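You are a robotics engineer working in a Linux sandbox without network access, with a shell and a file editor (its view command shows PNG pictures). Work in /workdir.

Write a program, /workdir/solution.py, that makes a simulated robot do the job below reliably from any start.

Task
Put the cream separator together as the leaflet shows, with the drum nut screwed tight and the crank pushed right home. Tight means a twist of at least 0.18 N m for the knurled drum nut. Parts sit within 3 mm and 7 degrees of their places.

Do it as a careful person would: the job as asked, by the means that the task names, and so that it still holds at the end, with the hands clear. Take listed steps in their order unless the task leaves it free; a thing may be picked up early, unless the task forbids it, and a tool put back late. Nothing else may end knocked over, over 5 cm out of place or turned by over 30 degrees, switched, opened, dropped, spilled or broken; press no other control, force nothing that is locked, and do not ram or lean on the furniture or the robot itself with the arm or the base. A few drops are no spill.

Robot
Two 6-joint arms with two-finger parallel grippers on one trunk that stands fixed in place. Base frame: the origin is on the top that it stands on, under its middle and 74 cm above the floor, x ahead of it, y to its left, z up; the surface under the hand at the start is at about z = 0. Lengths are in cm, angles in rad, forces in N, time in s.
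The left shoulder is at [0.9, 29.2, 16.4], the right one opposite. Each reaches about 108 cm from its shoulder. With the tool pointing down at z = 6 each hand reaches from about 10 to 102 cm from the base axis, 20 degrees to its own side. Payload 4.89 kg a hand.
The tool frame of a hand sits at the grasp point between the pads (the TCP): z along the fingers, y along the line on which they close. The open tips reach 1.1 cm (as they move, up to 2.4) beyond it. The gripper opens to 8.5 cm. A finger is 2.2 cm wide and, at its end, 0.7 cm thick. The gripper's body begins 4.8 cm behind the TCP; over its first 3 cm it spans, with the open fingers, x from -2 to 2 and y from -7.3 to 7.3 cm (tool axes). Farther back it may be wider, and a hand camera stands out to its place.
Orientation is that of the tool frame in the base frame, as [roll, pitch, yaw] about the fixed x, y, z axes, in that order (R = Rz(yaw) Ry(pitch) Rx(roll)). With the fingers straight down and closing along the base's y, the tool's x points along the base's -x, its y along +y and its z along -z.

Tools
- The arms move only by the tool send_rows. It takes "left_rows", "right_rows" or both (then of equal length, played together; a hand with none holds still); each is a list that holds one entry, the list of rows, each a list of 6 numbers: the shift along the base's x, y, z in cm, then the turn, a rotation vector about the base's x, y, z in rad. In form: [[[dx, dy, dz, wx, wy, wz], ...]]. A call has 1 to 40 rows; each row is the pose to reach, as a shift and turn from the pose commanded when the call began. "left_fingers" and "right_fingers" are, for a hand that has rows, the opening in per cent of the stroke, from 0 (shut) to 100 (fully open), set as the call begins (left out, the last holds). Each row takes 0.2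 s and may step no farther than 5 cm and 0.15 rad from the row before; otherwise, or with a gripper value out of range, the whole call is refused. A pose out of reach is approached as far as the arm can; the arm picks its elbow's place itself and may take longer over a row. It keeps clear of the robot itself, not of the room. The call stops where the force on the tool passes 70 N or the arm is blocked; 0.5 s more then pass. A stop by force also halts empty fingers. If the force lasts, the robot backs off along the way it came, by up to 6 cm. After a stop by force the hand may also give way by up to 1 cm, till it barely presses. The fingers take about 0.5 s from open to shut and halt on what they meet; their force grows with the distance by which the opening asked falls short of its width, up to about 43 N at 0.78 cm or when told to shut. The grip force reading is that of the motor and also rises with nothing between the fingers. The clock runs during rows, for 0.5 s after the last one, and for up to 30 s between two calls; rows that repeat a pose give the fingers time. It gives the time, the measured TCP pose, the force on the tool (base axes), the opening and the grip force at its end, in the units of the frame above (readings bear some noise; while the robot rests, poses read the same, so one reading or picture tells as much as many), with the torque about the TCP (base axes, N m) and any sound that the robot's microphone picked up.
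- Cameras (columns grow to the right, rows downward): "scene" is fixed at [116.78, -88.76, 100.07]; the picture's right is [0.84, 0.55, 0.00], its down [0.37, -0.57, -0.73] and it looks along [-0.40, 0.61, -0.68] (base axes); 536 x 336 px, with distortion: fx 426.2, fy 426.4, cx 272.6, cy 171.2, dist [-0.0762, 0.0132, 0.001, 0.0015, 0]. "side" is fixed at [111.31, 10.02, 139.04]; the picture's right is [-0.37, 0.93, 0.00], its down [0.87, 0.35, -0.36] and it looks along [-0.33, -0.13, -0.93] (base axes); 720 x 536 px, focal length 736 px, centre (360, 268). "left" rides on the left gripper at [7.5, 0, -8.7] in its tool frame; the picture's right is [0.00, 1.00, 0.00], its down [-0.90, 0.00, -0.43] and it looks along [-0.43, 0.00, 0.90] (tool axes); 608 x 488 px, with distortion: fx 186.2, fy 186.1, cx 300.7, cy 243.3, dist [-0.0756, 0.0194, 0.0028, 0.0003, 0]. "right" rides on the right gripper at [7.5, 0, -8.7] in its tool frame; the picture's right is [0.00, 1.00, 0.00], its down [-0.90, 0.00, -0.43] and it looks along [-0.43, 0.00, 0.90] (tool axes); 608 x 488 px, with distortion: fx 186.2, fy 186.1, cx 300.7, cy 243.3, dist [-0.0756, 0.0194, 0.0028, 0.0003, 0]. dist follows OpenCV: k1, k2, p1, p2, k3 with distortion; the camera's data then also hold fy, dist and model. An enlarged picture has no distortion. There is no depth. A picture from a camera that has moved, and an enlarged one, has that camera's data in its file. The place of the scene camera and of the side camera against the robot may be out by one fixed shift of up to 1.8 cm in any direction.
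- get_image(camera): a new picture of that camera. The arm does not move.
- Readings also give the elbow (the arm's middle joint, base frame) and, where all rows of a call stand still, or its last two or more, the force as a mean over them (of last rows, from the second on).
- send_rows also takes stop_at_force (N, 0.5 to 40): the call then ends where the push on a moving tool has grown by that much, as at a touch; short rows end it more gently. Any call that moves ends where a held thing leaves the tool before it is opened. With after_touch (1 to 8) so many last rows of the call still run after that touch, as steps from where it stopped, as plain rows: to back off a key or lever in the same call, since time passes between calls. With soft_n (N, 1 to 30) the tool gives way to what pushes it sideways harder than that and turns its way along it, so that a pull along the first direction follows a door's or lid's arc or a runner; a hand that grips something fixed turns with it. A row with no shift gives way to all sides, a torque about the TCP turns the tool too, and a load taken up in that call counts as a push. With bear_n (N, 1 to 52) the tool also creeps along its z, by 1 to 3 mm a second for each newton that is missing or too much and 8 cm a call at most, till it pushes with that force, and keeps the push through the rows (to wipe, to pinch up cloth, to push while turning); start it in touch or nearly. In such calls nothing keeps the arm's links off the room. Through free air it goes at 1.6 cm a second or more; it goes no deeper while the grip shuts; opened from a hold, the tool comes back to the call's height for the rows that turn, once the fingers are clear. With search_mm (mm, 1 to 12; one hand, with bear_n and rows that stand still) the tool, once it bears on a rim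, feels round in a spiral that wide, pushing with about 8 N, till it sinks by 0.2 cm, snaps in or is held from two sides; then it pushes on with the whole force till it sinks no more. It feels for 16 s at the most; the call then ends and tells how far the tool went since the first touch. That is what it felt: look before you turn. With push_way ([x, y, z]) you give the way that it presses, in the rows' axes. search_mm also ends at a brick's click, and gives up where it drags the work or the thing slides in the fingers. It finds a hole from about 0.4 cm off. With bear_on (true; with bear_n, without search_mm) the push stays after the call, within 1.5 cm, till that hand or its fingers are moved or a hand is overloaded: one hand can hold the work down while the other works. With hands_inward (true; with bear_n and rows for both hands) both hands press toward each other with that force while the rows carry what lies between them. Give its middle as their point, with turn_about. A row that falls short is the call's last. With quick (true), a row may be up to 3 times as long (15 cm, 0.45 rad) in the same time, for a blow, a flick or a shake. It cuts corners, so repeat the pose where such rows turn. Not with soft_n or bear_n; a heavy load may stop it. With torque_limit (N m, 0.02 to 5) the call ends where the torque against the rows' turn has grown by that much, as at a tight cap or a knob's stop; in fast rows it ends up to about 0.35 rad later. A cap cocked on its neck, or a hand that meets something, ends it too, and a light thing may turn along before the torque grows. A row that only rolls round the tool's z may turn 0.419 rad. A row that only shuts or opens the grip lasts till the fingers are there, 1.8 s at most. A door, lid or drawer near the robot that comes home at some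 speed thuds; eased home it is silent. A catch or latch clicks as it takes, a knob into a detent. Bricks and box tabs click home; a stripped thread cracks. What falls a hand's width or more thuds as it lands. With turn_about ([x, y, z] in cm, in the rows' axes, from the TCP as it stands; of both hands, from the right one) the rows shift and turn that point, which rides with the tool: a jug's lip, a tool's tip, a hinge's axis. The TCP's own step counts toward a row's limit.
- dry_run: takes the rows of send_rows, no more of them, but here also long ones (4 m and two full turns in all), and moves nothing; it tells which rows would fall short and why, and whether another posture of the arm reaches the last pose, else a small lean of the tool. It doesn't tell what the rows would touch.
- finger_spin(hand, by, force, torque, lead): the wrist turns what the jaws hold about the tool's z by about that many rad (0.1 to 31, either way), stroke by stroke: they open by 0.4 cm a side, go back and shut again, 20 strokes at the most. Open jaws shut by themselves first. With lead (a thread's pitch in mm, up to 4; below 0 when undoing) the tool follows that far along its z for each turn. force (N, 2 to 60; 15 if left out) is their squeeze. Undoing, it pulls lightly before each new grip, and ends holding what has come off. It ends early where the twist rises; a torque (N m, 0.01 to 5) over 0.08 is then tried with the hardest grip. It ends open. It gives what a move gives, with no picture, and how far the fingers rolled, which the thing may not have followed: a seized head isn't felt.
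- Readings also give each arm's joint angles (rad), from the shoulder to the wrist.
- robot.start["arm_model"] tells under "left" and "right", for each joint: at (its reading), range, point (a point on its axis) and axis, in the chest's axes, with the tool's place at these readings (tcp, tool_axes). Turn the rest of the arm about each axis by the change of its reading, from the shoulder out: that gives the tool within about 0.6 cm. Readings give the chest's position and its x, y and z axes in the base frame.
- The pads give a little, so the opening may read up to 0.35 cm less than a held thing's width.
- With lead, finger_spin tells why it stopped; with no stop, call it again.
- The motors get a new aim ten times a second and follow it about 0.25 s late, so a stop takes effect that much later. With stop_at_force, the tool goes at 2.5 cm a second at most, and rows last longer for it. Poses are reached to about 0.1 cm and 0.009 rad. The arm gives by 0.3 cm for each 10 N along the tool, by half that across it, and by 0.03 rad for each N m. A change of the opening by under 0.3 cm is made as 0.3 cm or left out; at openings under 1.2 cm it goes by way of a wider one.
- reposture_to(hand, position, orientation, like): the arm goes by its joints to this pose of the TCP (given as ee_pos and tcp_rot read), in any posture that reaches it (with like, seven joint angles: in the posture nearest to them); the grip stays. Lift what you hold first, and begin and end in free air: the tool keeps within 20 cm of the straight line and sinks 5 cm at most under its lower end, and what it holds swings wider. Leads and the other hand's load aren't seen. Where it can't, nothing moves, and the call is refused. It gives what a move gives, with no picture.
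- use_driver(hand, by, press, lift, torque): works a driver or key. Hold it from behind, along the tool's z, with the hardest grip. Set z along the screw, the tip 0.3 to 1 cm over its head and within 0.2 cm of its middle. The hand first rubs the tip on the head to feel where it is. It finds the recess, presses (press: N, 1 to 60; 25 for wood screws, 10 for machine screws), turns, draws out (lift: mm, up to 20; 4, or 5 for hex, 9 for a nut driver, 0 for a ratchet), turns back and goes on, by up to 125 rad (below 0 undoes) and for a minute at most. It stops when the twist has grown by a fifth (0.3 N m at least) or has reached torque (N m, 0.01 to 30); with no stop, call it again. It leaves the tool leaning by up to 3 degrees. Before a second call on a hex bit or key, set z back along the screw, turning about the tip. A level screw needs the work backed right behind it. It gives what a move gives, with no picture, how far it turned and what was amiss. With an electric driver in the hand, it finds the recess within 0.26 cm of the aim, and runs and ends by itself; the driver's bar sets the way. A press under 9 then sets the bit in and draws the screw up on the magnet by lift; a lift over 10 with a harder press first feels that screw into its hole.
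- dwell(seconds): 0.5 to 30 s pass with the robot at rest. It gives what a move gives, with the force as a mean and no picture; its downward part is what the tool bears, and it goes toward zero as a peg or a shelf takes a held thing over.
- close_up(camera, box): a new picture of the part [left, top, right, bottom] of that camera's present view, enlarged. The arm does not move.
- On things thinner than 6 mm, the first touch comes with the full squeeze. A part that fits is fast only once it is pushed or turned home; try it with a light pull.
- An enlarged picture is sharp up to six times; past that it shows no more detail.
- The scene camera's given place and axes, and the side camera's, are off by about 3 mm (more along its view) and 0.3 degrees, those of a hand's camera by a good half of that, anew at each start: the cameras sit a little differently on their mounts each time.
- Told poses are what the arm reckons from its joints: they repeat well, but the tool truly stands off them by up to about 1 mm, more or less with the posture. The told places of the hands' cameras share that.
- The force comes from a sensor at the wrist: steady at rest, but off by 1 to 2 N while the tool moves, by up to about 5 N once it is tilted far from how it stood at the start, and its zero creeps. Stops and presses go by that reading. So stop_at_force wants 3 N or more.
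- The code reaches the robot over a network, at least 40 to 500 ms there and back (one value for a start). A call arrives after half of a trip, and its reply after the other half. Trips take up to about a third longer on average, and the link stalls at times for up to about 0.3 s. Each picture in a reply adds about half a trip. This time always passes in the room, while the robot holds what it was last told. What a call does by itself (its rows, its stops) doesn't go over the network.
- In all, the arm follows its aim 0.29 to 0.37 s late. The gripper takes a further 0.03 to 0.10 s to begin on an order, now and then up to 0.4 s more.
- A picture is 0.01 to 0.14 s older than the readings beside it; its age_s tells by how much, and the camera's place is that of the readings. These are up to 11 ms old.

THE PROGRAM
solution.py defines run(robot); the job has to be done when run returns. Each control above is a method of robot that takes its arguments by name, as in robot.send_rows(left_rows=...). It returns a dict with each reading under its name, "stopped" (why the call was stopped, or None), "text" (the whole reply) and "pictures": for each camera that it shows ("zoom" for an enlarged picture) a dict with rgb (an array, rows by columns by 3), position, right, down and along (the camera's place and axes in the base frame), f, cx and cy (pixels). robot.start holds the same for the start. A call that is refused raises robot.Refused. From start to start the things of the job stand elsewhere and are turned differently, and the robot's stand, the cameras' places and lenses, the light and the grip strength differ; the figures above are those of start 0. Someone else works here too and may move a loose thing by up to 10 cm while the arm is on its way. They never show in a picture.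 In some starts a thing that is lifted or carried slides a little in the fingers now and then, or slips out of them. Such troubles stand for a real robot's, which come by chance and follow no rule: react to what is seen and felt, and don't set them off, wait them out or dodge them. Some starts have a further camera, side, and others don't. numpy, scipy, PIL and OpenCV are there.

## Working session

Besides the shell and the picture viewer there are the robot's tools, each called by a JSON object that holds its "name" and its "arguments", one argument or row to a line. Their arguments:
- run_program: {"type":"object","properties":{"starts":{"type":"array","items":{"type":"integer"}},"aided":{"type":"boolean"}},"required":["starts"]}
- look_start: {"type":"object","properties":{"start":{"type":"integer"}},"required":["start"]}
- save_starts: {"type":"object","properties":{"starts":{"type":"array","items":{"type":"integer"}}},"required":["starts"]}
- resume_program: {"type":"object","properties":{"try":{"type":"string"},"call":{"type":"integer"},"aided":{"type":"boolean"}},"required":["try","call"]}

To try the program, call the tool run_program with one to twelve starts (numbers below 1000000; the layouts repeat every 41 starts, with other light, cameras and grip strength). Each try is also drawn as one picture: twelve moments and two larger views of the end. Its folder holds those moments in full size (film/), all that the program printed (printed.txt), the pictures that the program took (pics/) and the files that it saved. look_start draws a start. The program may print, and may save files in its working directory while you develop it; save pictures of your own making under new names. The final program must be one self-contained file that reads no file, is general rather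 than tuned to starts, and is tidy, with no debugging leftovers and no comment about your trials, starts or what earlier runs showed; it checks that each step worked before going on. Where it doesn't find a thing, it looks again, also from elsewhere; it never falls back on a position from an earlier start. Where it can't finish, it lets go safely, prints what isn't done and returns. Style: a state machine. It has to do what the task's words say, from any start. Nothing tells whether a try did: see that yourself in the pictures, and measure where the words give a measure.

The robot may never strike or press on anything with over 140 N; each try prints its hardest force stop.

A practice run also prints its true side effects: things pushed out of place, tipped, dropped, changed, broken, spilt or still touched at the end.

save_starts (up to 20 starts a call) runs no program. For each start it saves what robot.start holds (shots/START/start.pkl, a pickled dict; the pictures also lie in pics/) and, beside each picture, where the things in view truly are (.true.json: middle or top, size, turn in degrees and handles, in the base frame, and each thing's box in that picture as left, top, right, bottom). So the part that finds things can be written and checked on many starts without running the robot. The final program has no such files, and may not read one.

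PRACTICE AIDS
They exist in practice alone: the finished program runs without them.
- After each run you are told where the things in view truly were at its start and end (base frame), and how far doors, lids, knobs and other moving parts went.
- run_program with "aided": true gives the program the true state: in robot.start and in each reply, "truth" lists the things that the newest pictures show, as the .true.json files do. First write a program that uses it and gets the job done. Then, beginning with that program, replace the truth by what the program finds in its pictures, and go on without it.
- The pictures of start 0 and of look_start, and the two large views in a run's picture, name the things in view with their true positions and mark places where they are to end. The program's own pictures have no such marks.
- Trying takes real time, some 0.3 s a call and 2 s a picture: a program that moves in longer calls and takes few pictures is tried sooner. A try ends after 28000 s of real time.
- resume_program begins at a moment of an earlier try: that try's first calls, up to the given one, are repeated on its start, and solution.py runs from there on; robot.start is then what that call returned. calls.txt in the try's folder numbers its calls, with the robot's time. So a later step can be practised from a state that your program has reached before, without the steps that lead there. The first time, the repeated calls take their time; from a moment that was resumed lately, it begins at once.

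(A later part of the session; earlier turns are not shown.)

```bash
cd /workdir/dev; cat g_plan.py z_dev.py y_skip.py
```

```text
# ---------------------------------------------------------------- planning

STEEPEST = np.radians(76)  # the tool's greatest lean from the vertical


class Space:
    """The room that the things and the other arm leave to a hand."""

    def __init__(self, hand, other_arm, other_joints, things):
        self.hand, self.arm = hand, hand.arm
        self.slabs = [(thing.pose, thing.shape.pieces[0]) for thing in things if thing.part in (tray, mat)]
        clouds = [thing.points[thing.shape.points[:, 2] > 1] if thing.part in (tray, mat) else thing.points
                  for thing in things if thing.part is not leaflet]
        solid = np.vstack([*clouds, -100 * Z])
        paper = np.vstack([*[thing.points[::3] for thing in things if thing.part is leaflet], -100 * Z])
        self.points = np.vstack([solid, paper])
        self.tree, self.solid, self.paper = cKDTree(self.points), cKDTree(solid), cKDTree(paper)
        self.other, self.other_radii = other_arm.links(other_joints)
        hand_points = other_arm.chain(other_joints)[2](gripper(8.5).points[::100])
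        self.other = np.vstack([self.other, hand_points])
        self.other_radii = np.r_[self.other_radii, np.ones(len(hand_points))]

    def floor(self, points, margin=0.3):
        """The height of the bench, the tray or the mat under each point."""
        height = np.zeros(len(points))
        for pose, slab in self.slabs:
            local = pose.inv()(points)[:, :2]
            inside = ((local > slab.low[:2] - margin) & (local < slab.high[:2] + margin)).all(axis=1)
            height[inside] = slab.high[2]
        return height

    def headroom(self, points):
        """How far the lowest of these points is over what lies under it."""
        low = points[points[:, 2] < points[:, 2].min() + 1]
        return float((low[:, 2] - self.floor(low)).min())

    def gripper_room(self, tool, opening):
        """The least distance from the gripper to a thing, up to 1."""
        shape = gripper(opening)
        near = tool.inv()(self.points[self.tree.query_ball_point(tool(shape.middle), shape.radius + 1)])
        near = near[((near > shape.hull.min(axis=0) - 1) & (near < shape.hull.max(axis=0) + 1)).all(axis=1)]
        return float(shape.distance(Pose(), near).min(initial=1.0))

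    def room(self, points):
        """The least distance from these points to a thing, the bench or the other arm, up to 3."""
        things = self.tree.query(points, distance_upper_bound=3)[0].min()
        arm = (np.linalg.norm(points[::12, None] - self.other, axis=2) - self.other_radii).min() - 3
        return min(things, self.headroom(points), arm, 3.0)

    def arm_room(self, joints):
        """The least room round the arm's links, and how far the upper arm, if it stands steep, brushes the leaflet aside."""
        middles, radii = self.arm.links(joints)
        other = (np.linalg.norm(middles[:, None] - self.other, axis=2) - self.other_radii).min(axis=1) - 3
        paper, steep = self.paper.query(middles)[0] - 0.5, (radii >= 5) & (joints[1] < 0.6)
        room = np.min([self.solid.query(middles)[0], other, middles[:, 2] - 0.8, np.where(steep, np.inf, paper)], axis=0)
        return float((room - radii).min()), float(np.max(radii - paper, initial=0, where=steep))

    def posture(self, tool, shifts, sweep=0.0):
        """The joints for a pose that the arm can take and leave by these shifts, and what the posture costs; or None."""
        joints = self.arm.solve(tool)
        if joints is None or joints[5] + sweep > self.arm.high[5] - 0.1:
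            return None
        shifted = [self.arm.solve(tool.shifted(shift), joints) for shift in shifts]
        if any(other is None for other in shifted):
            return None
        rooms, brushes = zip(*[self.arm_room(other) for other in [joints, *shifted]])
        spare = np.minimum(joints - self.arm.low, self.arm.high - joints).min()
        stretch = crowding(joints[2] - 0.35, 0.5) + crowding(abs(np.sin(joints[4])) - 0.3, 0.3)
        cost = crowding(min(rooms), 4) + 1.2 * max(brushes) + crowding(spare, 0.5) + stretch
        return (joints, cost) if min(rooms) > 0.5 and max(brushes) < 7 else None


def crowding(room, wanted):
    """What it costs to have less room than wanted."""
    return 3 * np.maximum(1 - room / wanted, 0) ** 2


def lean_of(tool):
    return np.pi - tool.tilt


class Plan:
    """A pose for a hand's tool and what it costs, with the joints for it, the grip and the thing's pose in the tool."""

    def __init__(self, cost, hand, tool, joints, grip=None, hold=None):
        self.cost, self.hand, self.tool, self.joints, self.grip, self.hold = cost, hand, tool, joints, grip, hold


def plan_release(space, grip, hold, poses, back, joints, sweep=0.0, good=0.0):
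    """The best of these poses in which to let a held thing go. It comes to them from back (a vector) away."""
    tools = [pose @ hold.inv() for pose in poses]
    start, best = space.arm.chain(joints)[2], None
    tools.sort(key=lambda tool: np.linalg.norm(rotvec_of(tool.R @ start.R.T)))
    for tool in tools:
        if lean_of(tool) > STEEPEST or space.headroom(tool(gripper(grip.open).hull)) < 0.05:
            continue
        posture = space.posture(tool, [back + 2 * Z, 5 * grip.way_out(tool)], sweep)
        if posture is None:
            continue
        cost = posture[1] + 0.08 * np.abs(posture[0] - joints).sum() + 0.3 * lean_of(tool)
        if best and cost >= best.cost:
            continue
        shifts = [0.3 * unit(back), 0.35 * back, 0.7 * back, back, 3 * grip.way_out(tool)]
        room = min(space.gripper_room(tool.shifted(shift), grip.open) for shift in shifts)
        cost += crowding(room, 0.5)
        if room > 0.08 and (best is None or cost < best.cost):
            best = Plan(cost, space.hand, tool, posture[0], grip, hold)
            if cost < good:
                break
    return best


def plan_seating(space, grip, hold, step, machine, joints, good=0.0):
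    """How to bring a held part to its place on the machine (a pose). One that is to be turned is held end on."""
    if step.sweep and hold.axis[2] > -0.99:
        return None
    seat = machine @ step.seat.shifted(step.way * step.drop)
    poses = [seat @ Pose(R=turn(Z * yaw)) for yaw in np.arange(0, FULL - 0.01, step.part.period or np.pi / 8)]
    return plan_release(space, grip, hold, poses, machine.R @ step.way * (step.travel - step.drop), joints, step.sweep, good)


def plan_push(space, point, way, back):
    """How to push with the shut fingers' tips on a point, against the level direction way, from back away."""
    tips, plans = gripper(0.0).points[gripper(0.0).points[:, 2] > tip_reach(0.0) - 0.1], []
    for lean, aside, roll in itertools.product((0.3, 0.6, 0.9), (0, 0.6, -0.6, 1.2, -1.2), range(4)):
        tool = Pose(R=turn(Z * (heading(way) + aside)) @ turn(Y * lean) @ DOWN @ turn(Z * roll * np.pi / 2))
        depth = tool(tips) @ way
        tool = tool.shifted(point - tool(tips)[depth < depth.min() + 0.05].mean(axis=0))
        posture = space.posture(tool, [way * back, way * back + 2 * Z])
        if posture and space.gripper_room(tool.shifted(way * 0.5), 0.0) > 0.6:
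            moves = 0.1 * np.abs(posture[0] - space.hand.joints).sum()
            plans.append(Plan(posture[1] + abs(lean - 0.6) + abs(aside) + 0.3 * (roll % 2) + moves, space.hand, tool, posture[0]))
    return min(plans, key=lambda plan: plan.cost, default=None)


def free_spots(space, thing, bench):
    """A few flat places with room for this thing, each with its cost. bench outlines what is known of the bench."""
    low, high = bench.min(axis=0), bench.max(axis=0)
    spots = np.stack(np.meshgrid(np.arange(low[0], high[0], 2), np.arange(low[1], high[1], 2), [0.0]), -1).reshape(-1, 3)
    planes, reach = ConvexHull(bench).equations, min(thing.shape.radius, 4)
    spots[:, 2] = space.floor(spots, reach + 1)
    room = cKDTree(space.points[:, :2]).query(spots[:, :2])[0] - reach
    usable = ((spots[:, :2] @ planes[:, :2].T + planes[:, 2]) < -reach - 2).all(axis=1) & (room > 1.5)
    usable &= spots[:, 2] == space.floor(spots, -reach - 1)
    overhead = space.tree.query(spots + 18 * Z)[0]
    costs = 0.02 * np.linalg.norm(spots - thing.middle, axis=1) + 0.5 * (crowding(room, 7) + crowding(overhead, 22))
    chosen = []
    for i in np.flatnonzero(usable)[np.argsort(costs[usable])]:
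        if len(chosen) < 7 and all(np.linalg.norm(spots[i] - other) > 9 for other, _ in chosen):
            chosen.append((spots[i], costs[i]))
    return chosen


def grasps(thing, grips):
    """The poses of the tool that may take a thing as it lies, each with its cost and grip."""
    pose = thing.pose
    if thing.part.period == 0 and pose.tilt > 0.05:
        pose = pose @ Pose(R=turn(Z * heading(np.cross(pose.R.T @ Z, Z))))
    for grip in grips:
        for cost, local in grip.holds:
            tool = pose @ local
            if lean_of(tool) < STEEPEST - 0.2 and abs(tool.R[2, 1]) < 0.45:
                yield cost + lean_of(tool) ** 2 + 2 * abs(tool.R[2, 1]), tool, grip


def plan_grasp(space, thing, tool, grip):
    """The plan to take a thing with the tool at this pose, or None if there is no room for it."""
    out = grip.way_out(tool)
    if min(space.headroom(tool(gripper(w).hull)) for w in (grip.open, grip.width)) < 0.04:
        return None
    if min(gripper(grip.open).distance(tool.shifted(out * d), thing.points).min() for d in (0, 1, 2.5)) < 0.03:
        return None
    room = min(space.gripper_room(tool.shifted(shift), grip.open) for shift in (0 * out, 2 * out, 4 * out, 2.5 * Z))
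    posture = space.posture(tool, [6 * Z, 6 * out]) if room > 0.12 else None
    if posture is None:
        return None
    cost = crowding(room, 1.0) + posture[1] + 0.05 * abs(posture[0][5] - space.hand.joints[5])
    return Plan(cost, space.hand, tool, posture[0], grip, tool.inv() @ thing.pose)


class Handling:
    """A search for a cheap chain of grasps and set-downs that brings a part to its place on the machine.

    Each branch is a generator that yields what it expects the whole chain to cost before it does more work; the
    branch that expects least goes on.
    """

    DETOUR = 8.0  # what a set-down and a new grasp cost
    FAIR = 1.5  # a set-down or a later grasp that costs less than this is followed up at once

    def __init__(self, spaces, step, machine, spots):
        self.spaces, self.step, self.part, self.machine, self.spots = spaces, step, step.part, machine, spots
        self.queue, self.order, self.visited, self.seatings = [], itertools.count(), set(), {}
        self.chain, self.cost = None, np.inf
        self.aside = None  # some way to put the part down

    def advance(self, branch):
        expected = next(branch, None)
        if expected is not None:
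            heapq.heappush(self.queue, (expected, next(self.order), branch))

    def solve(self):
        """The first plan of the chain, or None."""
        for _ in range(40000):
            if self.queue and not self.chain:
                self.advance(heapq.heappop(self.queue)[2])
        return self.chain and self.chain[0]

    def key(self, space, hold):
        return (space, *np.round(np.r_[hold.p, hold.axis, hold.R[:, 0] * bool(self.part.period)], 2))

    def seating(self, space, grip, hold):
        """What it costs to bring the part to its place, held like this."""
        key = self.key(space, hold)
        if key not in self.seatings:
            plan = plan_seating(space, grip, hold, self.step, self.machine, space.hand.joints, good=0.5)
            self.seatings[key] = plan.cost if plan else np.inf
        return self.seatings[key]

    def outlooks(self):
        """For each of the part's rests, the least that it costs to go on from there."""
        least = []
        for R in self.part.rests:
            lying, best = Thing(self.part, resting(self.part.shape, R)), 2 * self.DETOUR
            for cost, tool, grip in sorted(grasps(lying, self.part.grips), key=lambda grasp: grasp[0]):
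                if cost < best and tool(gripper(grip.open).hull)[:, 2].min() > 0:
                    best = min(best, *[cost + self.seating(space, grip, tool.inv() @ lying.pose) for space in self.spaces])
            least.append(best)
        return np.minimum(least, min(least) + self.DETOUR)

    def take(self, space, thing, grips, cost=0.0, chain=(), shunned=()):
        """Adds the ways to take a thing with one hand. Those like a shunned pose of the tool cost more."""
        for more, tool, grip in grasps(thing, grips):
            more += 1.5 * sum(np.trace(tool.R @ other.R.T) > 2.75 for other in shunned)
            self.advance(self.grasp(space, thing, tool, grip, cost + more, chain))

    def grasp(self, space, thing, tool, grip, cost, chain):
        yield cost
        seating = self.seating(space, grip, tool.inv() @ thing.pose)
        ahead = seating if seating < np.inf else self.DETOUR
        yield cost + ahead
        plan = plan_grasp(space, thing, tool, grip)
        if plan:
            cost, chain = cost + plan.cost - self.FAIR * bool(chain), (*chain, plan)
            yield cost + ahead - 0.25
            if seating < np.inf:
                self.chain, self.cost = chain, cost + seating
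            else:
                self.put(space, grip, plan.hold, cost, chain)

    def put(self, space, grip, hold, cost=0.0, chain=()):
        """Adds the ways to put the held part down in one of its rests. A round part may topple the last of the way."""
        if self.key(space, hold) in self.visited:
            return
        self.visited.add(self.key(space, hold))
        for rank, rest in enumerate(self.part.rests):
            fingers = rest @ hold.R[2]
            excess = max(np.arccos(np.clip(-fingers[2], -1, 1)) - np.radians(58), 0)
            if excess and self.part in (stopper, crank):
                continue
            R = turn(unit(np.cross(fingers, -Z)) * excess) @ rest
            for (spot, more), yaw in itertools.product(self.spots, np.arange(12) * FULL / 12):
                more += self.DETOUR + 3 * excess
                self.advance(self.release(space, grip, hold, rank, R, spot, yaw, cost + more, chain))

    def release(self, space, grip, hold, rank, R, spot, yaw, cost, chain):
        yield cost + self.outlooks[rank]
        place, shape = (rank, *spot, yaw * bool(self.part.period)), self.part.shape
        if place in self.visited:
            return
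        held, lying = (resting(shape, turn(Z * yaw) @ axes, gap) for axes, gap in ((R, 0.15), (self.part.rests[rank], 0)))
        held, lying = (pose.shifted(spot - pose(shape.middle) * [1, 1, 0]) for pose in (held, lying))
        plan = plan_release(space, grip, hold, [held], 3 * Z, chain[-1].joints if chain else space.hand.joints)
        if plan:
            cost, self.aside = cost + plan.cost - self.FAIR, self.aside or plan
            yield cost + self.outlooks[rank]
            if place not in self.visited:
                self.visited.add(place)
                for taker in self.spaces:
                    self.take(taker, Thing(self.part, lying), self.part.grips, cost + 0.5 * (taker is not space), (*chain, plan))


def plan_route(space, goal, opening, joints=None):
    """Legs that take the hand, and what it holds, up, across and down to goal by the lowest clear way; or None."""
    hand, arm = space.hand, space.arm
    joints = arm.solve(goal, joints)
    if joints is None:
        return None
    allowed = max(space.arm_room(end)[1] for end in (hand.joints, joints)) + 0.5
    body = gripper(max(opening, hand.opening)).points[::7]
    if hand.held:
        body = np.vstack([body, hand.hold(hand.held.shape.points[::3])])

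    def corners(pose, seed):
        for rise in (0, 2, 4.5, 8, 12, 17, 23, 30):
            corner = pose.shifted(Z * rise)
            seed = arm.solve(corner, seed)
            if seed is None or (rise and space.arm_room(seed)[0] < 0):
                return
            if space.room(corner(body)) > 0.5:
                yield rise, corner, seed

    def across(first, last):
        (_, a, from_joints), (_, b, to_joints) = first, last
        count = int(max(np.linalg.norm(b.p - a.p) / 2, np.abs(to_joints - from_joints).max() / 0.15)) + 2
        between = np.linspace(from_joints, to_joints, count + 1)[1:-1]
        poses = [arm.chain(joints)[2] for joints in between]
        for i in sorted(range(len(poses)), key=lambda i: (i % 4, abs(i - count / 2))):
            from_ends = min(np.linalg.norm(poses[i].p - end.p) + 8 * np.linalg.norm(rotvec_of(poses[i].R @ end.R.T))
                            for end in (a, b))
            room, brush = space.arm_room(between[i])
            if space.room(poses[i](body)) < min(0.4 + 0.3 * from_ends, 2) or room < 0.3 or brush > allowed:
                return None
        return [*poses, b]

    pairs = itertools.product(corners(hand.pose, hand.joints), corners(goal, joints))
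    for first, last in sorted(pairs, key=lambda pair: pair[0][0] + pair[1][0]):
        path = across(first, last)
        if path:
            return [first[1]] * (first[0] > 0) + [path] + [goal] * (last[0] > 0)
    return None


# ---- development logging (not part of the final program)
import time, pickle
def r2(v,n=2): return np.round(np.asarray(v,float),n).tolist()
def ps(P): return '%s y%.0f t%.1f'%(r2(P.p),np.degrees(P.yaw),np.degrees(P.tilt))
NAMES={'stand':'separator stand','seal':'drum seal','distributor':'milk distributor','hood':'drum hood','float':'milk float','stopper':'milk stopper','crank':'separator crank'}
SHAPES={id(p.shape):p.name for p in PARTS+FIXTURES+[stand]}
DEV={'job':None,'n':0,'state':'','truth':[]}
_fit=fit_shape
def fit_shape(shape,pose,views,free,others=(),*a,**k):
    f=_fit(shape,pose,views,free,others,*a,**k)
    if not isinstance(views[0],TopView) and not DEV.get('quiet'):
        name=SHAPES.get(id(shape),'machine'); m=f.pose(shape.middle)
        T=sorted([t for t in DEV['truth'] if t['name']==NAMES.get(name,name)],key=lambda t:np.linalg.norm(m-t['centre']))
        print('      fit %s s%.2f n%d d%s -> %s'%(name,f.support,f.count,r2(f.pose.p-pose.p),ps(f.pose)),('err %s t%s'%(r2(m-T[0]['centre']),T[0]['tilt']) if T else ''),'#%d'%DEV['n'])
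        v=views[-1]; im=v.rgb[:,:,::-1].copy(); pts,_=seen_edges(shape,f.pose,v,others)
        for u,w in v.project(f.pose(pts)):
            if abs(u)<5000 and abs(w)<5000: cv2.circle(im,(int(u*16),int(w*16)),14,(0,255,0),-1,cv2.LINE_AA,4)
        cv2.imwrite('o%03d_%s_%s.jpg'%(DEV['n'],DEV['state'],name.replace(' ','_')),im,[1,80]); DEV['n']+=1
    return f
_call=Link.call
def call(self,control,**a):
    r=_call(self,control,**a); DEV['calls']=DEV.get('calls',0)+1
    if r.get('truth'): DEV['truth']=r['truth']
    job=DEV['job']; h=job.hand
    opts={k:(r2(v) if not isinstance(v,str) else v) for k,v in a.items() if not k.endswith('_rows') and k not in('hand','push_way')}
    notes=[l[:230] for l in r['text'].split('\n') if not l.startswith(('clock','left_','right_','chest','stops so far','Nothing in')) and 'joints allow' not in l and 'changed by as much as was asked' not in l and l.strip()]
    if control!='close_up' and (notes or r['stopped'] or set(opts)-{'left_fingers','right_fingers'} or opts):
        print('    c%d %s %s -> %s w%.2f F%s T%s'%(DEV['calls'],control.replace('send_rows',''),str(opts).replace("'",''),r2(h.pose.p),h.opening,r2(h.force,1),r2(h.reading('torque'))),('load '+ps(h.load)) if h.held else '',' | '.join(notes))
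    return r
Link.call=call
def logged(name):
    f=getattr(Job,name)
    def g(self):
        DEV['job']=self; DEV['state']=name; t=time.process_time()
        print('%s %s %s t=%.0f c%d'%(name.upper(),STEPS[self.done].part.name if self.done<len(STEPS) else '',self.hand.side,self.link.last['clock'],DEV.get('calls',0)),flush=True)
        s=f(self)
        if name=='survey' and self.machine:
            for h in self.hands: print('   calib',h.side,r2(h.correction.p),r2(np.degrees(rotvec_of(h.correction.R))))
            print('   '+'; '.join('%s %s %.2f'%(t.part.name,ps(t.pose),t.support) for t in [self.machine]+self.fixtures+self.loose),'missing',[p.name for p in self.missing()])
            pickle.dump([(t.part.name,t.pose.p,t.pose.R,t.support) for t in [self.machine]+self.fixtures+self.loose],open('found.pkl','wb'))
        if name=='search': print('   '+'; '.join('%s %s %.2f'%(t.part.name,ps(t.pose),t.support) for t in self.loose if t.part is self.step.part),'missing',[p.name for p in self.missing()])
        if name in('choose','approach','carry') and self.plan: print('      plan',self.hand.side,'cost %.2f lean %.0f'%(self.plan.cost,np.degrees(lean_of(self.plan.tool))),r2(self.plan.tool.p),'j',r2(self.plan.joints,1),'cpu %.1f'%(time.process_time()-t))
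        return s
    setattr(Job,name,g)
for s_ in State:
    if s_ is not State.END: logged(s_.name.lower())

_onlook=Onlooker.look
def onlook(self,point,machine,blinds,others=()):
    DEV['quiet']=True; t=time.process_time()
    v=_onlook(self,point,machine,blinds,others); DEV['quiet']=False
    s=_fit(machine.shape,machine.pose,v,np.zeros(6),others,(0.04,)) if v else Fit(None)
    print('      onlook',len(v),None if self.error is None else r2(self.error),'s%.2f n%d cpu%.1f'%(s.support,s.count,time.process_time()-t))
    return v
Onlooker.look=onlook

import sys
_run=run
def run(robot):
    sys.stdout=open('log.txt','w',buffering=1)
    try: _run(robot)
    except Exception:
        import traceback; print('crash',traceback.format_exc()[-500:].replace('\n',' | '))
    finally: sys.stdout=sys.__stdout__; print(''.join(l for l in open('log.txt') if l[0].islower() or l.startswith(('Not put','The '))) [-700:])

_survey=Job.survey
def survey(self):
    s=_survey(self); self.done=SKIP; return s
Job.survey=survey
```

```bash
cd /workdir/dev; cat c_vis.py f_find.py
```

```text
# ------------------------------------------------------------------ vision

class View:
    """An enlarged picture (these have no distortion) and the place of its camera."""

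    def __init__(self, picture, correction=None, known=None):
        self.rgb = np.ascontiguousarray(picture["rgb"])
        right, along = unit(picture["right"]), unit(picture["along"])
        right = unit(right - along * (right @ along))
        self.camera = Pose(picture["position"], np.c_[right, np.cross(along, right), along])
        if correction is not None:
            self.camera = self.camera @ correction
        self.f, self.centre = float(picture["f"]), np.array([picture["cx"], picture["cy"]], float) - PIXEL_MIDDLE
        self.size = np.array(self.rgb.shape[1::-1])
        self.known = np.ones(self.rgb.shape[:2], bool) if known is None else known
        self.blinds = []  # shapes and poses that hide a part of the picture
        self.tone = cv2.GaussianBlur(np.sqrt(self.rgb.astype(np.float32) + 8), (0, 0), 0.8)
        slope = np.linalg.norm(self.tone[::4, 2::4] - self.tone[::4, :-2:4], axis=2) / 2
        self.grain = float(np.quantile(slope[self.known[::4, 2::4]], 0.4)) + 0.02

    @property
    def eye(self):
        return self.camera.p

    def project(self, points):
        q = (np.asarray(points, float) - self.camera.p) @ self.camera.R
        return self.centre + self.f * q[..., :2] / np.maximum(q[..., 2:], 1e-3)

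    def rays(self, pixels):
        q = (np.asarray(pixels, float) - self.centre) / self.f
        return np.concatenate([q, np.ones_like(q[..., :1])], -1) @ self.camera.R.T

    def on_plane(self, pixels, height):
        rays = self.rays(pixels)
        return self.eye + rays * (height - self.eye[2]) / rays[..., 2:]

    def scale(self, point):
        """Pixels to the cm at this point."""
        return self.f / max((point - self.eye) @ self.camera.axis, 1.0)

    def shows(self, pixels, margin=3):
        inside = ((pixels >= margin) & (pixels <= self.size - 1 - margin)).all(axis=-1)
        column, row = np.clip(pixels, 0, self.size - 1).astype(int).T
        return inside & self.known[row, column]

    def sample(self, image, pixels):
        pixels = np.asarray(pixels, np.float32)
        flat = pixels.reshape(len(pixels), -1, 2)
        values = cv2.remap(image, flat, None, cv2.INTER_LINEAR, borderMode=cv2.BORDER_REPLICATE)
        return values.reshape(pixels.shape[:-1] + image.shape[2:])

    def edge_profiles(self, pixels, normals, reach):
        """How clear an edge is (0 to 1) at each whole step of -reach..reach pixels along the normals."""
        along = normals[:, ::-1] * [1, -1]
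        grid = (pixels[:, None, None] + np.arange(-reach - 2, reach + 3)[:, None, None] * normals[:, None, None]
                + np.array([-2.0, 0.0, 2.0])[:, None] * along[:, None, None])
        tone = self.sample(self.tone, grid)
        mean = tone.mean(axis=2)
        across = np.linalg.norm(mean[:, 2:] - mean[:, :-2], axis=2) / 2
        lengthwise = np.linalg.norm(tone[:, 1:-1, 2] - tone[:, 1:-1, 0], axis=2) / 4
        before, here, after = across[:, :-2], across[:, 1:-1], across[:, 2:]
        peak = (here > before) & (here >= after)
        offset = np.arange(-reach, reach + 1) + 0.5 * (after - before) / np.maximum(2 * here - before - after, 1e-6) * peak
        strength = np.maximum(here - 1.5 * lengthwise[:, 1:-1] - self.grain, 0)
        return offset, peak * strength / (strength + 2.5 * self.grain)


PIXEL_MIDDLE = 0.5


class Fit:
    """A shape's pose, with the share of its edges that the pictures confirm."""

    def __init__(self, pose, support=0.0, count=0):
        self.pose, self.support, self.count = pose, support, count


def seen_edges(shape, pose, view, others):
    return shape.edges(pose, view.eye, max(6.0 / view.scale(pose(shape.middle)), 0.12), [*view.blinds, *others])


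def edge_terms(shape, pose, view, blur, model):
    """Pairs a shape's edges with the picture's: world points, pixel normals, offsets, weights and matches."""
    scale = view.scale(pose(shape.middle))
    points, ways = model
    world = pose(points)
    pixels = view.project(world)
    normals = unit(view.project(world + 0.01 * ways @ pose.R.T) - pixels)[:, ::-1] * [1, -1]
    inside = view.shows(pixels)
    if inside.sum() < 4:
        return None
    world, pixels, normals = world[inside], pixels[inside], normals[inside]
    sigma = max(blur * scale, 0.9)
    offset, clear = view.edge_profiles(pixels, normals, int(np.ceil(2.5 * sigma)))
    like = clear * np.exp(-0.5 * (offset / sigma) ** 2)
    total = like.sum(axis=1)
    return world, normals, (like * offset).sum(axis=1) / (total + 1e-9), total / (total + 0.25) / sigma ** 2, like.max(axis=1)


def pixel_slopes(view, world, normals):
    """How far each point's image moves along its normal for a shift of the point."""
    q = (world - view.eye) @ view.camera.R
    slopes = np.c_[normals, -(normals * q[:, :2]).sum(axis=1) / q[:, 2]] * (view.f / q[:, 2:])
    return slopes @ view.camera.R.T


def fit_shape(shape, pose, views, free, others=(), blurs=(0.2, 0.1, 0.05, 0.025), frame=np.eye(3)):
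    """Moves a shape till its edges lie on those of the pictures.

    free gives how far the pose is in doubt: three shifts and three turns in the axes of frame.
    """
    start, free = pose, np.asarray(free, float)
    support, count = 0.0, 0
    for blur in blurs:
        models = [seen_edges(shape, pose, view, others) for view in views]
        for _ in range(6):
            drift = np.r_[(pose.p - start.p) @ frame, rotvec_of(pose.R @ start.R.T) @ frame] / np.maximum(free, 1e-9)
            H, g, likes = np.eye(6), -drift * (free > 0), [np.zeros(0)]
            for view, model in zip(views, models):
                terms = edge_terms(shape, pose, view, blur, model)
                if terms:
                    world, normals, offset, weight, like = terms
                    slopes = pixel_slopes(view, world, normals)
                    J = np.c_[slopes @ frame, np.cross(world - pose.p, slopes) @ frame] * free
                    H, g = H + 0.25 * (J.T * weight) @ J, g + 0.25 * J.T @ (weight * offset)
                    likes.append(like)
            step = 1.4 * np.linalg.solve(H, g) * free
            pose = pose.shifted(frame @ step[:3]).turned(turn(frame @ step[3:]))
            likes = np.concatenate(likes)
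            support, count = float(likes.mean()) if len(likes) else 0.0, len(likes)
            if np.linalg.norm(step[:3]) + shape.radius * np.linalg.norm(step[3:]) < 0.04 * blur:
                break
    return Fit(pose, support, count)


def calibrate(shape, pose, views):
    """Finds how a hand's camera truly sits on its mount, from views of one thing that stands level."""
    free = np.array([0.5, 0.5, 0.03, 0, 0, 0.05, 0.2, 0.2, 0.3, 0.004, 0.004, 0.004])
    told, total, correction = [view.camera for view in views], np.zeros(12), Pose()
    for blur in np.repeat([0.25, 0.15, 0.08, 0.04, 0.025], 4):
        H, g = np.eye(12), -total
        for view in views:
            terms = edge_terms(shape, pose, view, blur, seen_edges(shape, pose, view, ()))
            if terms:
                world, normals, offset, weight, _ = terms
                slopes, R = pixel_slopes(view, world, normals), view.camera.R
                J = np.c_[slopes, np.cross(world - pose.p, slopes), -slopes @ R, -np.cross(world - view.eye, slopes) @ R]
                H, g = H + 0.02 * ((J * free).T * weight) @ (J * free), g + 0.02 * (J * free).T @ (weight * offset)
        step = np.linalg.solve(H, g)
        total, step = total + step, step * free
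        pose, correction = pose.shifted(step[:3]).turned(turn(step[3:6])), correction @ Pose(step[6:9], turn(step[9:]))
        for view, camera in zip(views, told):
            view.camera = camera @ correction
    return pose, correction



# ----------------------------------------------------------------- finding

CELL = 0.28  # the step of the search over the bench
BINS = 12  # edge directions told apart
LEVELS = (0.0, 0.8, 1.7)  # of the bench, the tray and the pegs' shoulders


class TopView(View):
    """Pictures taken from one place, joined into one that looks straight down."""

    def __init__(self, views, scale=14.0):
        eye = views[0].eye
        corners = np.vstack([view.on_plane(view.size * [[0, 0], [0, 1], [1, 0], [1, 1]], 0) for view in views])
        low, high = np.maximum(corners.min(axis=0), eye - 42), np.minimum(corners.max(axis=0), eye + 42)
        size = ((high - low)[1::-1] * scale).astype(int)
        grid = np.stack(np.meshgrid(np.arange(size[0]), np.arange(size[1])), -1)
        ground = np.concatenate([low[:2] + grid[..., ::-1] / scale, np.zeros(grid.shape[:2] + (1,))], -1)
        total, weights = np.zeros(grid.shape[:2] + (3,), np.float32), np.zeros(grid.shape[:2], np.float32)
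        for view in views:
            pixels = view.project(ground).astype(np.float32)
            weight = np.clip(np.minimum(pixels, view.size - 1 - pixels).min(axis=2), 0, 30).astype(np.float32) ** 2
            total += weight[..., None] * cv2.remap(view.rgb, pixels, None, cv2.INTER_CUBIC, borderMode=cv2.BORDER_REPLICATE)
            weights += weight
        rgb = (total / np.maximum(weights, 1e-6)[..., None]).astype(np.uint8)
        cx, cy = (eye - low)[1::-1] * scale + PIXEL_MIDDLE
        super().__init__(dict(rgb=rgb, position=eye, right=Y, along=-Z, f=scale * eye[2], cx=cx, cy=cy), known=weights > 9)
        self.blinds = views[0].blinds

    def evidence(self):
        """For each direction, how clear the nearest edge is (0 to 254); 255 where the picture shows nothing."""
        gx, gy = (cv2.Sobel(self.tone, cv2.CV_32F, *order, scale=1 / 8) for order in ((1, 0), (0, 1)))
        xx, yy, xy = (gx * gx).sum(2), (gy * gy).sum(2), (gx * gy).sum(2)
        angle, size = 0.5 * np.arctan2(2 * xy, xx - yy), np.sqrt(np.hypot(xx - yy, 2 * xy))
        grid = np.stack(np.meshgrid(np.arange(self.size[0]), np.arange(self.size[1])), -1)
        across = np.stack([np.cos(angle), np.sin(angle)], -1)
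        peak = (size >= self.sample(size, grid + across)) & (size >= self.sample(size, grid - across))
        strength = np.maximum(size - 1.5 * self.grain, 0) * peak
        clear = strength / (strength + 3 * self.grain)
        blind = cv2.erode(np.pad(self.known[1:-1, 1:-1], 1).astype(np.uint8), np.ones((9, 9))) == 0
        maps = []
        for k in range(BINS):
            aligned = clear * np.exp(-0.5 * (wrap(angle - k * np.pi / BINS, np.pi) / 0.22) ** 2)
            spread = cv2.blur(cv2.dilate(aligned.astype(np.float32), np.ones((5, 5))), (3, 3))
            maps.append(np.where(blind, 255, spread * 254).astype(np.uint8))
        return np.array(maps)

    def without(self, things):
        """This picture, less what these things cover; for the leaflet that takes in its easel."""
        rest, known = copy.copy(self), self.known.astype(np.uint8)
        for thing in things:
            solids = [thing.pose(piece.place(piece.skin(1.0))) for piece in thing.shape.pieces]
            if thing.part is leaflet:
                solids = [np.vstack([solids[0] * [1, 1, top] + 1.5 * side * Y for top in (0, 1) for side in (-1, 1)])]
            for solid in solids:
                cv2.fillConvexPoly(known, cv2.convexHull(self.project(solid).astype(np.int32)), 0)
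        rest.known = known > 0
        rest.__dict__.pop("evidence", None)
        return rest

    def scores(self, shape, pose, xs, ys):
        """How well the shape's edges show with it shifted to each x and y; NaN where too much of it is out of view."""
        pose = Pose([xs.mean(), ys.mean(), pose.p[2]], pose.R)
        points, ways = shape.edges(pose, self.eye, max(shape.radius / 14, 0.3))
        keep = np.linspace(0, len(points) - 1, min(len(points), 160 if shape.radius > 15 else 90)).astype(int)
        world, ways = pose(points[keep]), ways[keep] @ pose.R.T
        along = self.project(world + 0.01 * ways) - self.project(world)
        bins = np.round(np.arctan2(-along[:, 0], along[:, 1]) * BINS / np.pi).astype(int) % BINS
        gain = self.f / (self.eye[2] - world[:, 2:])
        rows = self.centre[1] + gain * (world[:, :1] + xs - pose.p[0] - self.eye[0])
        columns = self.centre[0] + gain * (world[:, 1:2] + ys - pose.p[1] - self.eye[1])
        rows = np.clip(rows + 0.5, 0, self.size[1] - 1).astype(np.int32) + (bins[:, None] * self.size[1]).astype(np.int32)
        columns = np.clip(columns + 0.5, 0, self.size[0] - 1).astype(np.int32)
        values = self.evidence.take((rows * np.int32(self.size[0]))[:, :, None] + columns[:, None, :])
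        blind = (values == 255).sum(axis=0, dtype=np.int32)
        total, count = values.sum(axis=0, dtype=np.int32) - 255 * blind, len(keep) - blind
        return np.where(count > (0.3 if shape.radius > 15 else 0.55) * len(keep), total / 254 / (count + 0.1 * blind + 1e-9), np.nan)


def resting(shape, R, level=0.0):
    """The pose with these axes whose lowest point is at this level."""
    return Pose(Z * (level - (shape.hull @ R[2]).min()), R)


def rests(part, thorough):
    """The turns in which to look for a part."""
    if part in FIXTURES:
        return [turn(Z * yaw) for yaw in np.radians(np.arange(-40, 41, 2) if thorough else np.arange(-7.5, 8, 1.5))]
    tilts = part.tilts
    if thorough and part not in (stand, stopper):
        tilts = np.union1d(tilts, np.radians([0, 22, 45, 68, 90, 112, 135, 158, 180]))
    found = []
    for tilt in tilts:
        lying = abs(np.sin(tilt)) > 0.1
        period = FULL if lying else 0 if part.core else part.period
        reach = np.linalg.norm(((part.shape.hull - part.shape.middle) @ turn(X * tilt).T)[:, :2], axis=1).max()
        count = int(np.clip(period * reach / 0.6, 1, 36))
        found += [turn(Z * period * k / count) @ turn(X * tilt) for k in range(count)]
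    return found


def scan(part, views, area, thorough):
    """The likeliest poses of a part in an area (two corners), best first."""
    shape, peaks = part.core or part.shape, []
    xs, ys = (np.arange(low, high, CELL) for low, high in zip(*area))
    tiles = [(i, j) for i in np.array_split(np.arange(len(xs)), len(xs) // 90 + 1)
             for j in np.array_split(np.arange(len(ys)), len(ys) // 90 + 1)]
    levels = LEVELS[:1 if part in FIXTURES or part is stand else 3 if part in (seal, disc, brass_cone) or thorough else 2]
    for R in rests(part, thorough):
        pose, maps = resting(shape, R, np.mean(levels)), []
        for view in views:
            maps.append(np.full((len(xs), len(ys)), np.nan, np.float32))
            for i, j in tiles:
                maps[-1][np.ix_(i, j)] = view.scores(shape, pose, xs[i], ys[j])
        middle = pose(shape.middle)
        for level in levels:
            shifted, rise = [], level - np.mean(levels)
            for view, scores in zip(views, maps):
                gain = rise / (view.eye[2] - middle[2] - rise)
                shift = gain * (np.array([xs[0], ys[0]]) + middle[:2] - view.eye[:2]) / CELL
                warp = np.array([[1 + gain, 0, shift[1]], [0, 1 + gain, shift[0]]])
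                shifted.append(cv2.warpAffine(scores, warp, scores.shape[::-1], borderValue=np.nan,
                                              flags=cv2.INTER_NEAREST | cv2.WARP_INVERSE_MAP))
            joint = np.nansum(shifted, axis=0) / (np.isfinite(shifted).sum(axis=0) + 0.15).astype(np.float32)
            i, j = np.nonzero((joint >= cv2.dilate(joint, np.ones((7, 7)))) & (joint > 0.15))
            for k in np.argsort(-joint[i, j])[:3 * part.count + 4]:
                peaks.append((joint[i[k], j[k]], pose.shifted([xs[i[k]], ys[j[k]], rise])))
    found = []
    for score, pose in sorted(peaks, key=lambda peak: -peak[0]):
        if all(np.linalg.norm((pose(shape.middle) - other(shape.middle))[:2]) > 1.2 or (pose.axis @ other.axis) < 0.8
               or (part.period and not part.core and abs(pose.R[:, 0] @ other.R[:, 0]) < 0.8) for other in found):
            found.append(pose)
            if len(found) >= 2 * part.count + 8:
                break
    return found


def colour_fits(part, pose, views):
    """Whether the pictures show the part's colour where it would stand."""
    samples, usual = [], np.median([np.median(view.rgb[::8, ::8].max(axis=2)[view.known[::8, ::8]]) for view in views])
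    for view in views:
        points = pose(part.shape.points[::max(len(part.shape.points) // 250, 1)])
        seen = ~part.shape.hides(pose, points + 0.05 * unit(view.eye - points), view.eye)
        pixels = view.project(points[seen] * 0.9 + 0.1 * pose(part.shape.middle))
        pixels = pixels[view.shows(pixels)]
        if len(pixels):
            samples.append(view.sample(view.rgb, pixels).reshape(-1, 3))
    if not samples:
        return False
    r, g, b = np.vstack(samples).T + 6.0
    red, yellow = np.median((r - g) / r), np.median((g - b) / g)
    plain, shade = red < 0.3 and yellow < 0.36, np.quantile(r, 0.3) / usual
    return {"plain": plain, "dark": plain and shade < 0.8, "brass": yellow > 0.4, "red": red > 0.3 and red > yellow,
            "any": True}[part.colour]


def stands_out(shape, pose, views):
    """How much less warm in colour (0 to 1) a fixture's outline is than the wooden bench beside it."""
    inner, outer, reach = [], [], np.ones((21, 21))
    for view in views:
        mask = cv2.fillConvexPoly(np.zeros(view.known.shape, np.uint8), cv2.convexHull(view.project(pose(shape.hull)).astype(np.int32)), 1)
        for found, ring in ((inner, mask > cv2.erode(mask, reach)), (outer, mask < cv2.dilate(mask, reach))):
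            r, _, b = view.rgb[ring & view.known].T + 6.0
            found += list((r - b) / (r + b))
    return float(np.clip((np.mean(outer) - np.mean(inner)) / 0.25, 0, 1)) if inner and outer else 0.0


class Thing:
    """One thing on the bench."""

    def __init__(self, part, pose, support=1.0):
        self.part, self.shape, self.pose, self.support = part, part.shape, pose, support

    @property
    def middle(self):
        return self.pose(self.shape.middle)

    @property
    def points(self):
        return self.pose(self.shape.points)

    @property
    def bottom(self):
        return float(self.pose(self.shape.hull)[:, 2].min())

    @property
    def top(self):
        return float(self.pose(self.shape.hull)[:, 2].max())

    def footprint(self):
        return set(map(tuple, np.floor(self.points[:, :2] / 0.7).astype(int).tolist()))


def best_turn(part, pose, views):
    """The pose turned about its axis to where the part's edges show best."""
    turned = [pose @ Pose(R=turn(Z * yaw)) for yaw in np.arange(0, part.period, 0.1)]
    return max(turned, key=lambda p: np.nansum([view.scores(part.shape, p, p.p[:1], p.p[1:2]) for view in views]))


def refine(part, pose, views, free=(0.4, 0.4, 0.4, 0.15, 0.15, 0.15)):
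    """Fits a pose that the scan has found."""
    if part.core:
        pose = best_turn(part, fit_shape(part.core, pose, views, (0.4, 0.4, 0.1, 0, 0, 0), blurs=(0.25, 0.12)).pose, views)
    if part in FIXTURES or part is stand:
        pose, free = Pose(pose.p * [1, 1, 0], pose.R), (0.4, 0.4, 0.03, 0, 0, 0.03)
    fit = fit_shape(part.shape, pose, views, free, blurs=(0.3, 0.15, 0.07))
    return Thing(part, fit.pose, fit.support * (stands_out(part.shape, fit.pose, views) if part in FIXTURES else 1))


def candidates(wanted, views, area, taken, thorough):
    """What in an area may be one of the wanted things (one entry for each)."""
    found = []
    for part in dict.fromkeys(wanted):
        poses = [pose for pose in scan(part, views, area, thorough) if colour_fits(part, pose, views)]
        found += [refine(part, pose, views) for pose in poses[:2 * wanted.count(part) + 3 + 5 * thorough]]
    for holder in [thing.pose(HOLDER) for thing in taken if thing.part is tray and stopper in wanted]:
        if (area[0] < holder[:2]).all() and (holder[:2] < area[1]).all():
            pose = best_turn(stopper, Pose(holder), views)
            found.append(refine(stopper, pose, views, (0.2, 0.2, 0.02, 0.02, 0.02, 0.15)))
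    return found


def best_of(things, wanted, taken, support):
    """The best-supported of these things that are wanted and leave room for each other and for those taken."""
    wanted, chosen = list(wanted), []
    covered = [thing.footprint() for thing in taken if thing.part not in FIXTURES]
    for thing in sorted(things, key=lambda thing: -thing.support):
        ground = thing.footprint()
        if (thing.part in wanted and thing.support > support and -0.8 < thing.bottom < 4
                and all(len(ground & other) < 0.45 * min(len(ground), len(other)) for other in covered)):
            wanted.remove(thing.part)
            chosen.append(thing)
            covered += [] if thing.part in FIXTURES else [ground]
    return chosen


def find(wanted, sights, taken=(), rounds=((False, 0.5), (False, 0.33), (True, 0.33))):
    """Looks for the wanted things in sights (pairs of views and an area), each round in what is still unexplained."""
    wanted, found = list(wanted), []
    for thorough, support in rounds:
        known = [thing for thing in [*taken, *found] if thing.part not in (tray, mat, pedestal)]
        seen = [thing for views, area in sights if wanted
                for thing in candidates(wanted, [view.without(known) for view in views], area, taken, thorough)]
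        for thing in best_of(seen, wanted, known, support):
            wanted.remove(thing.part)
            found.append(thing)
    return found
```

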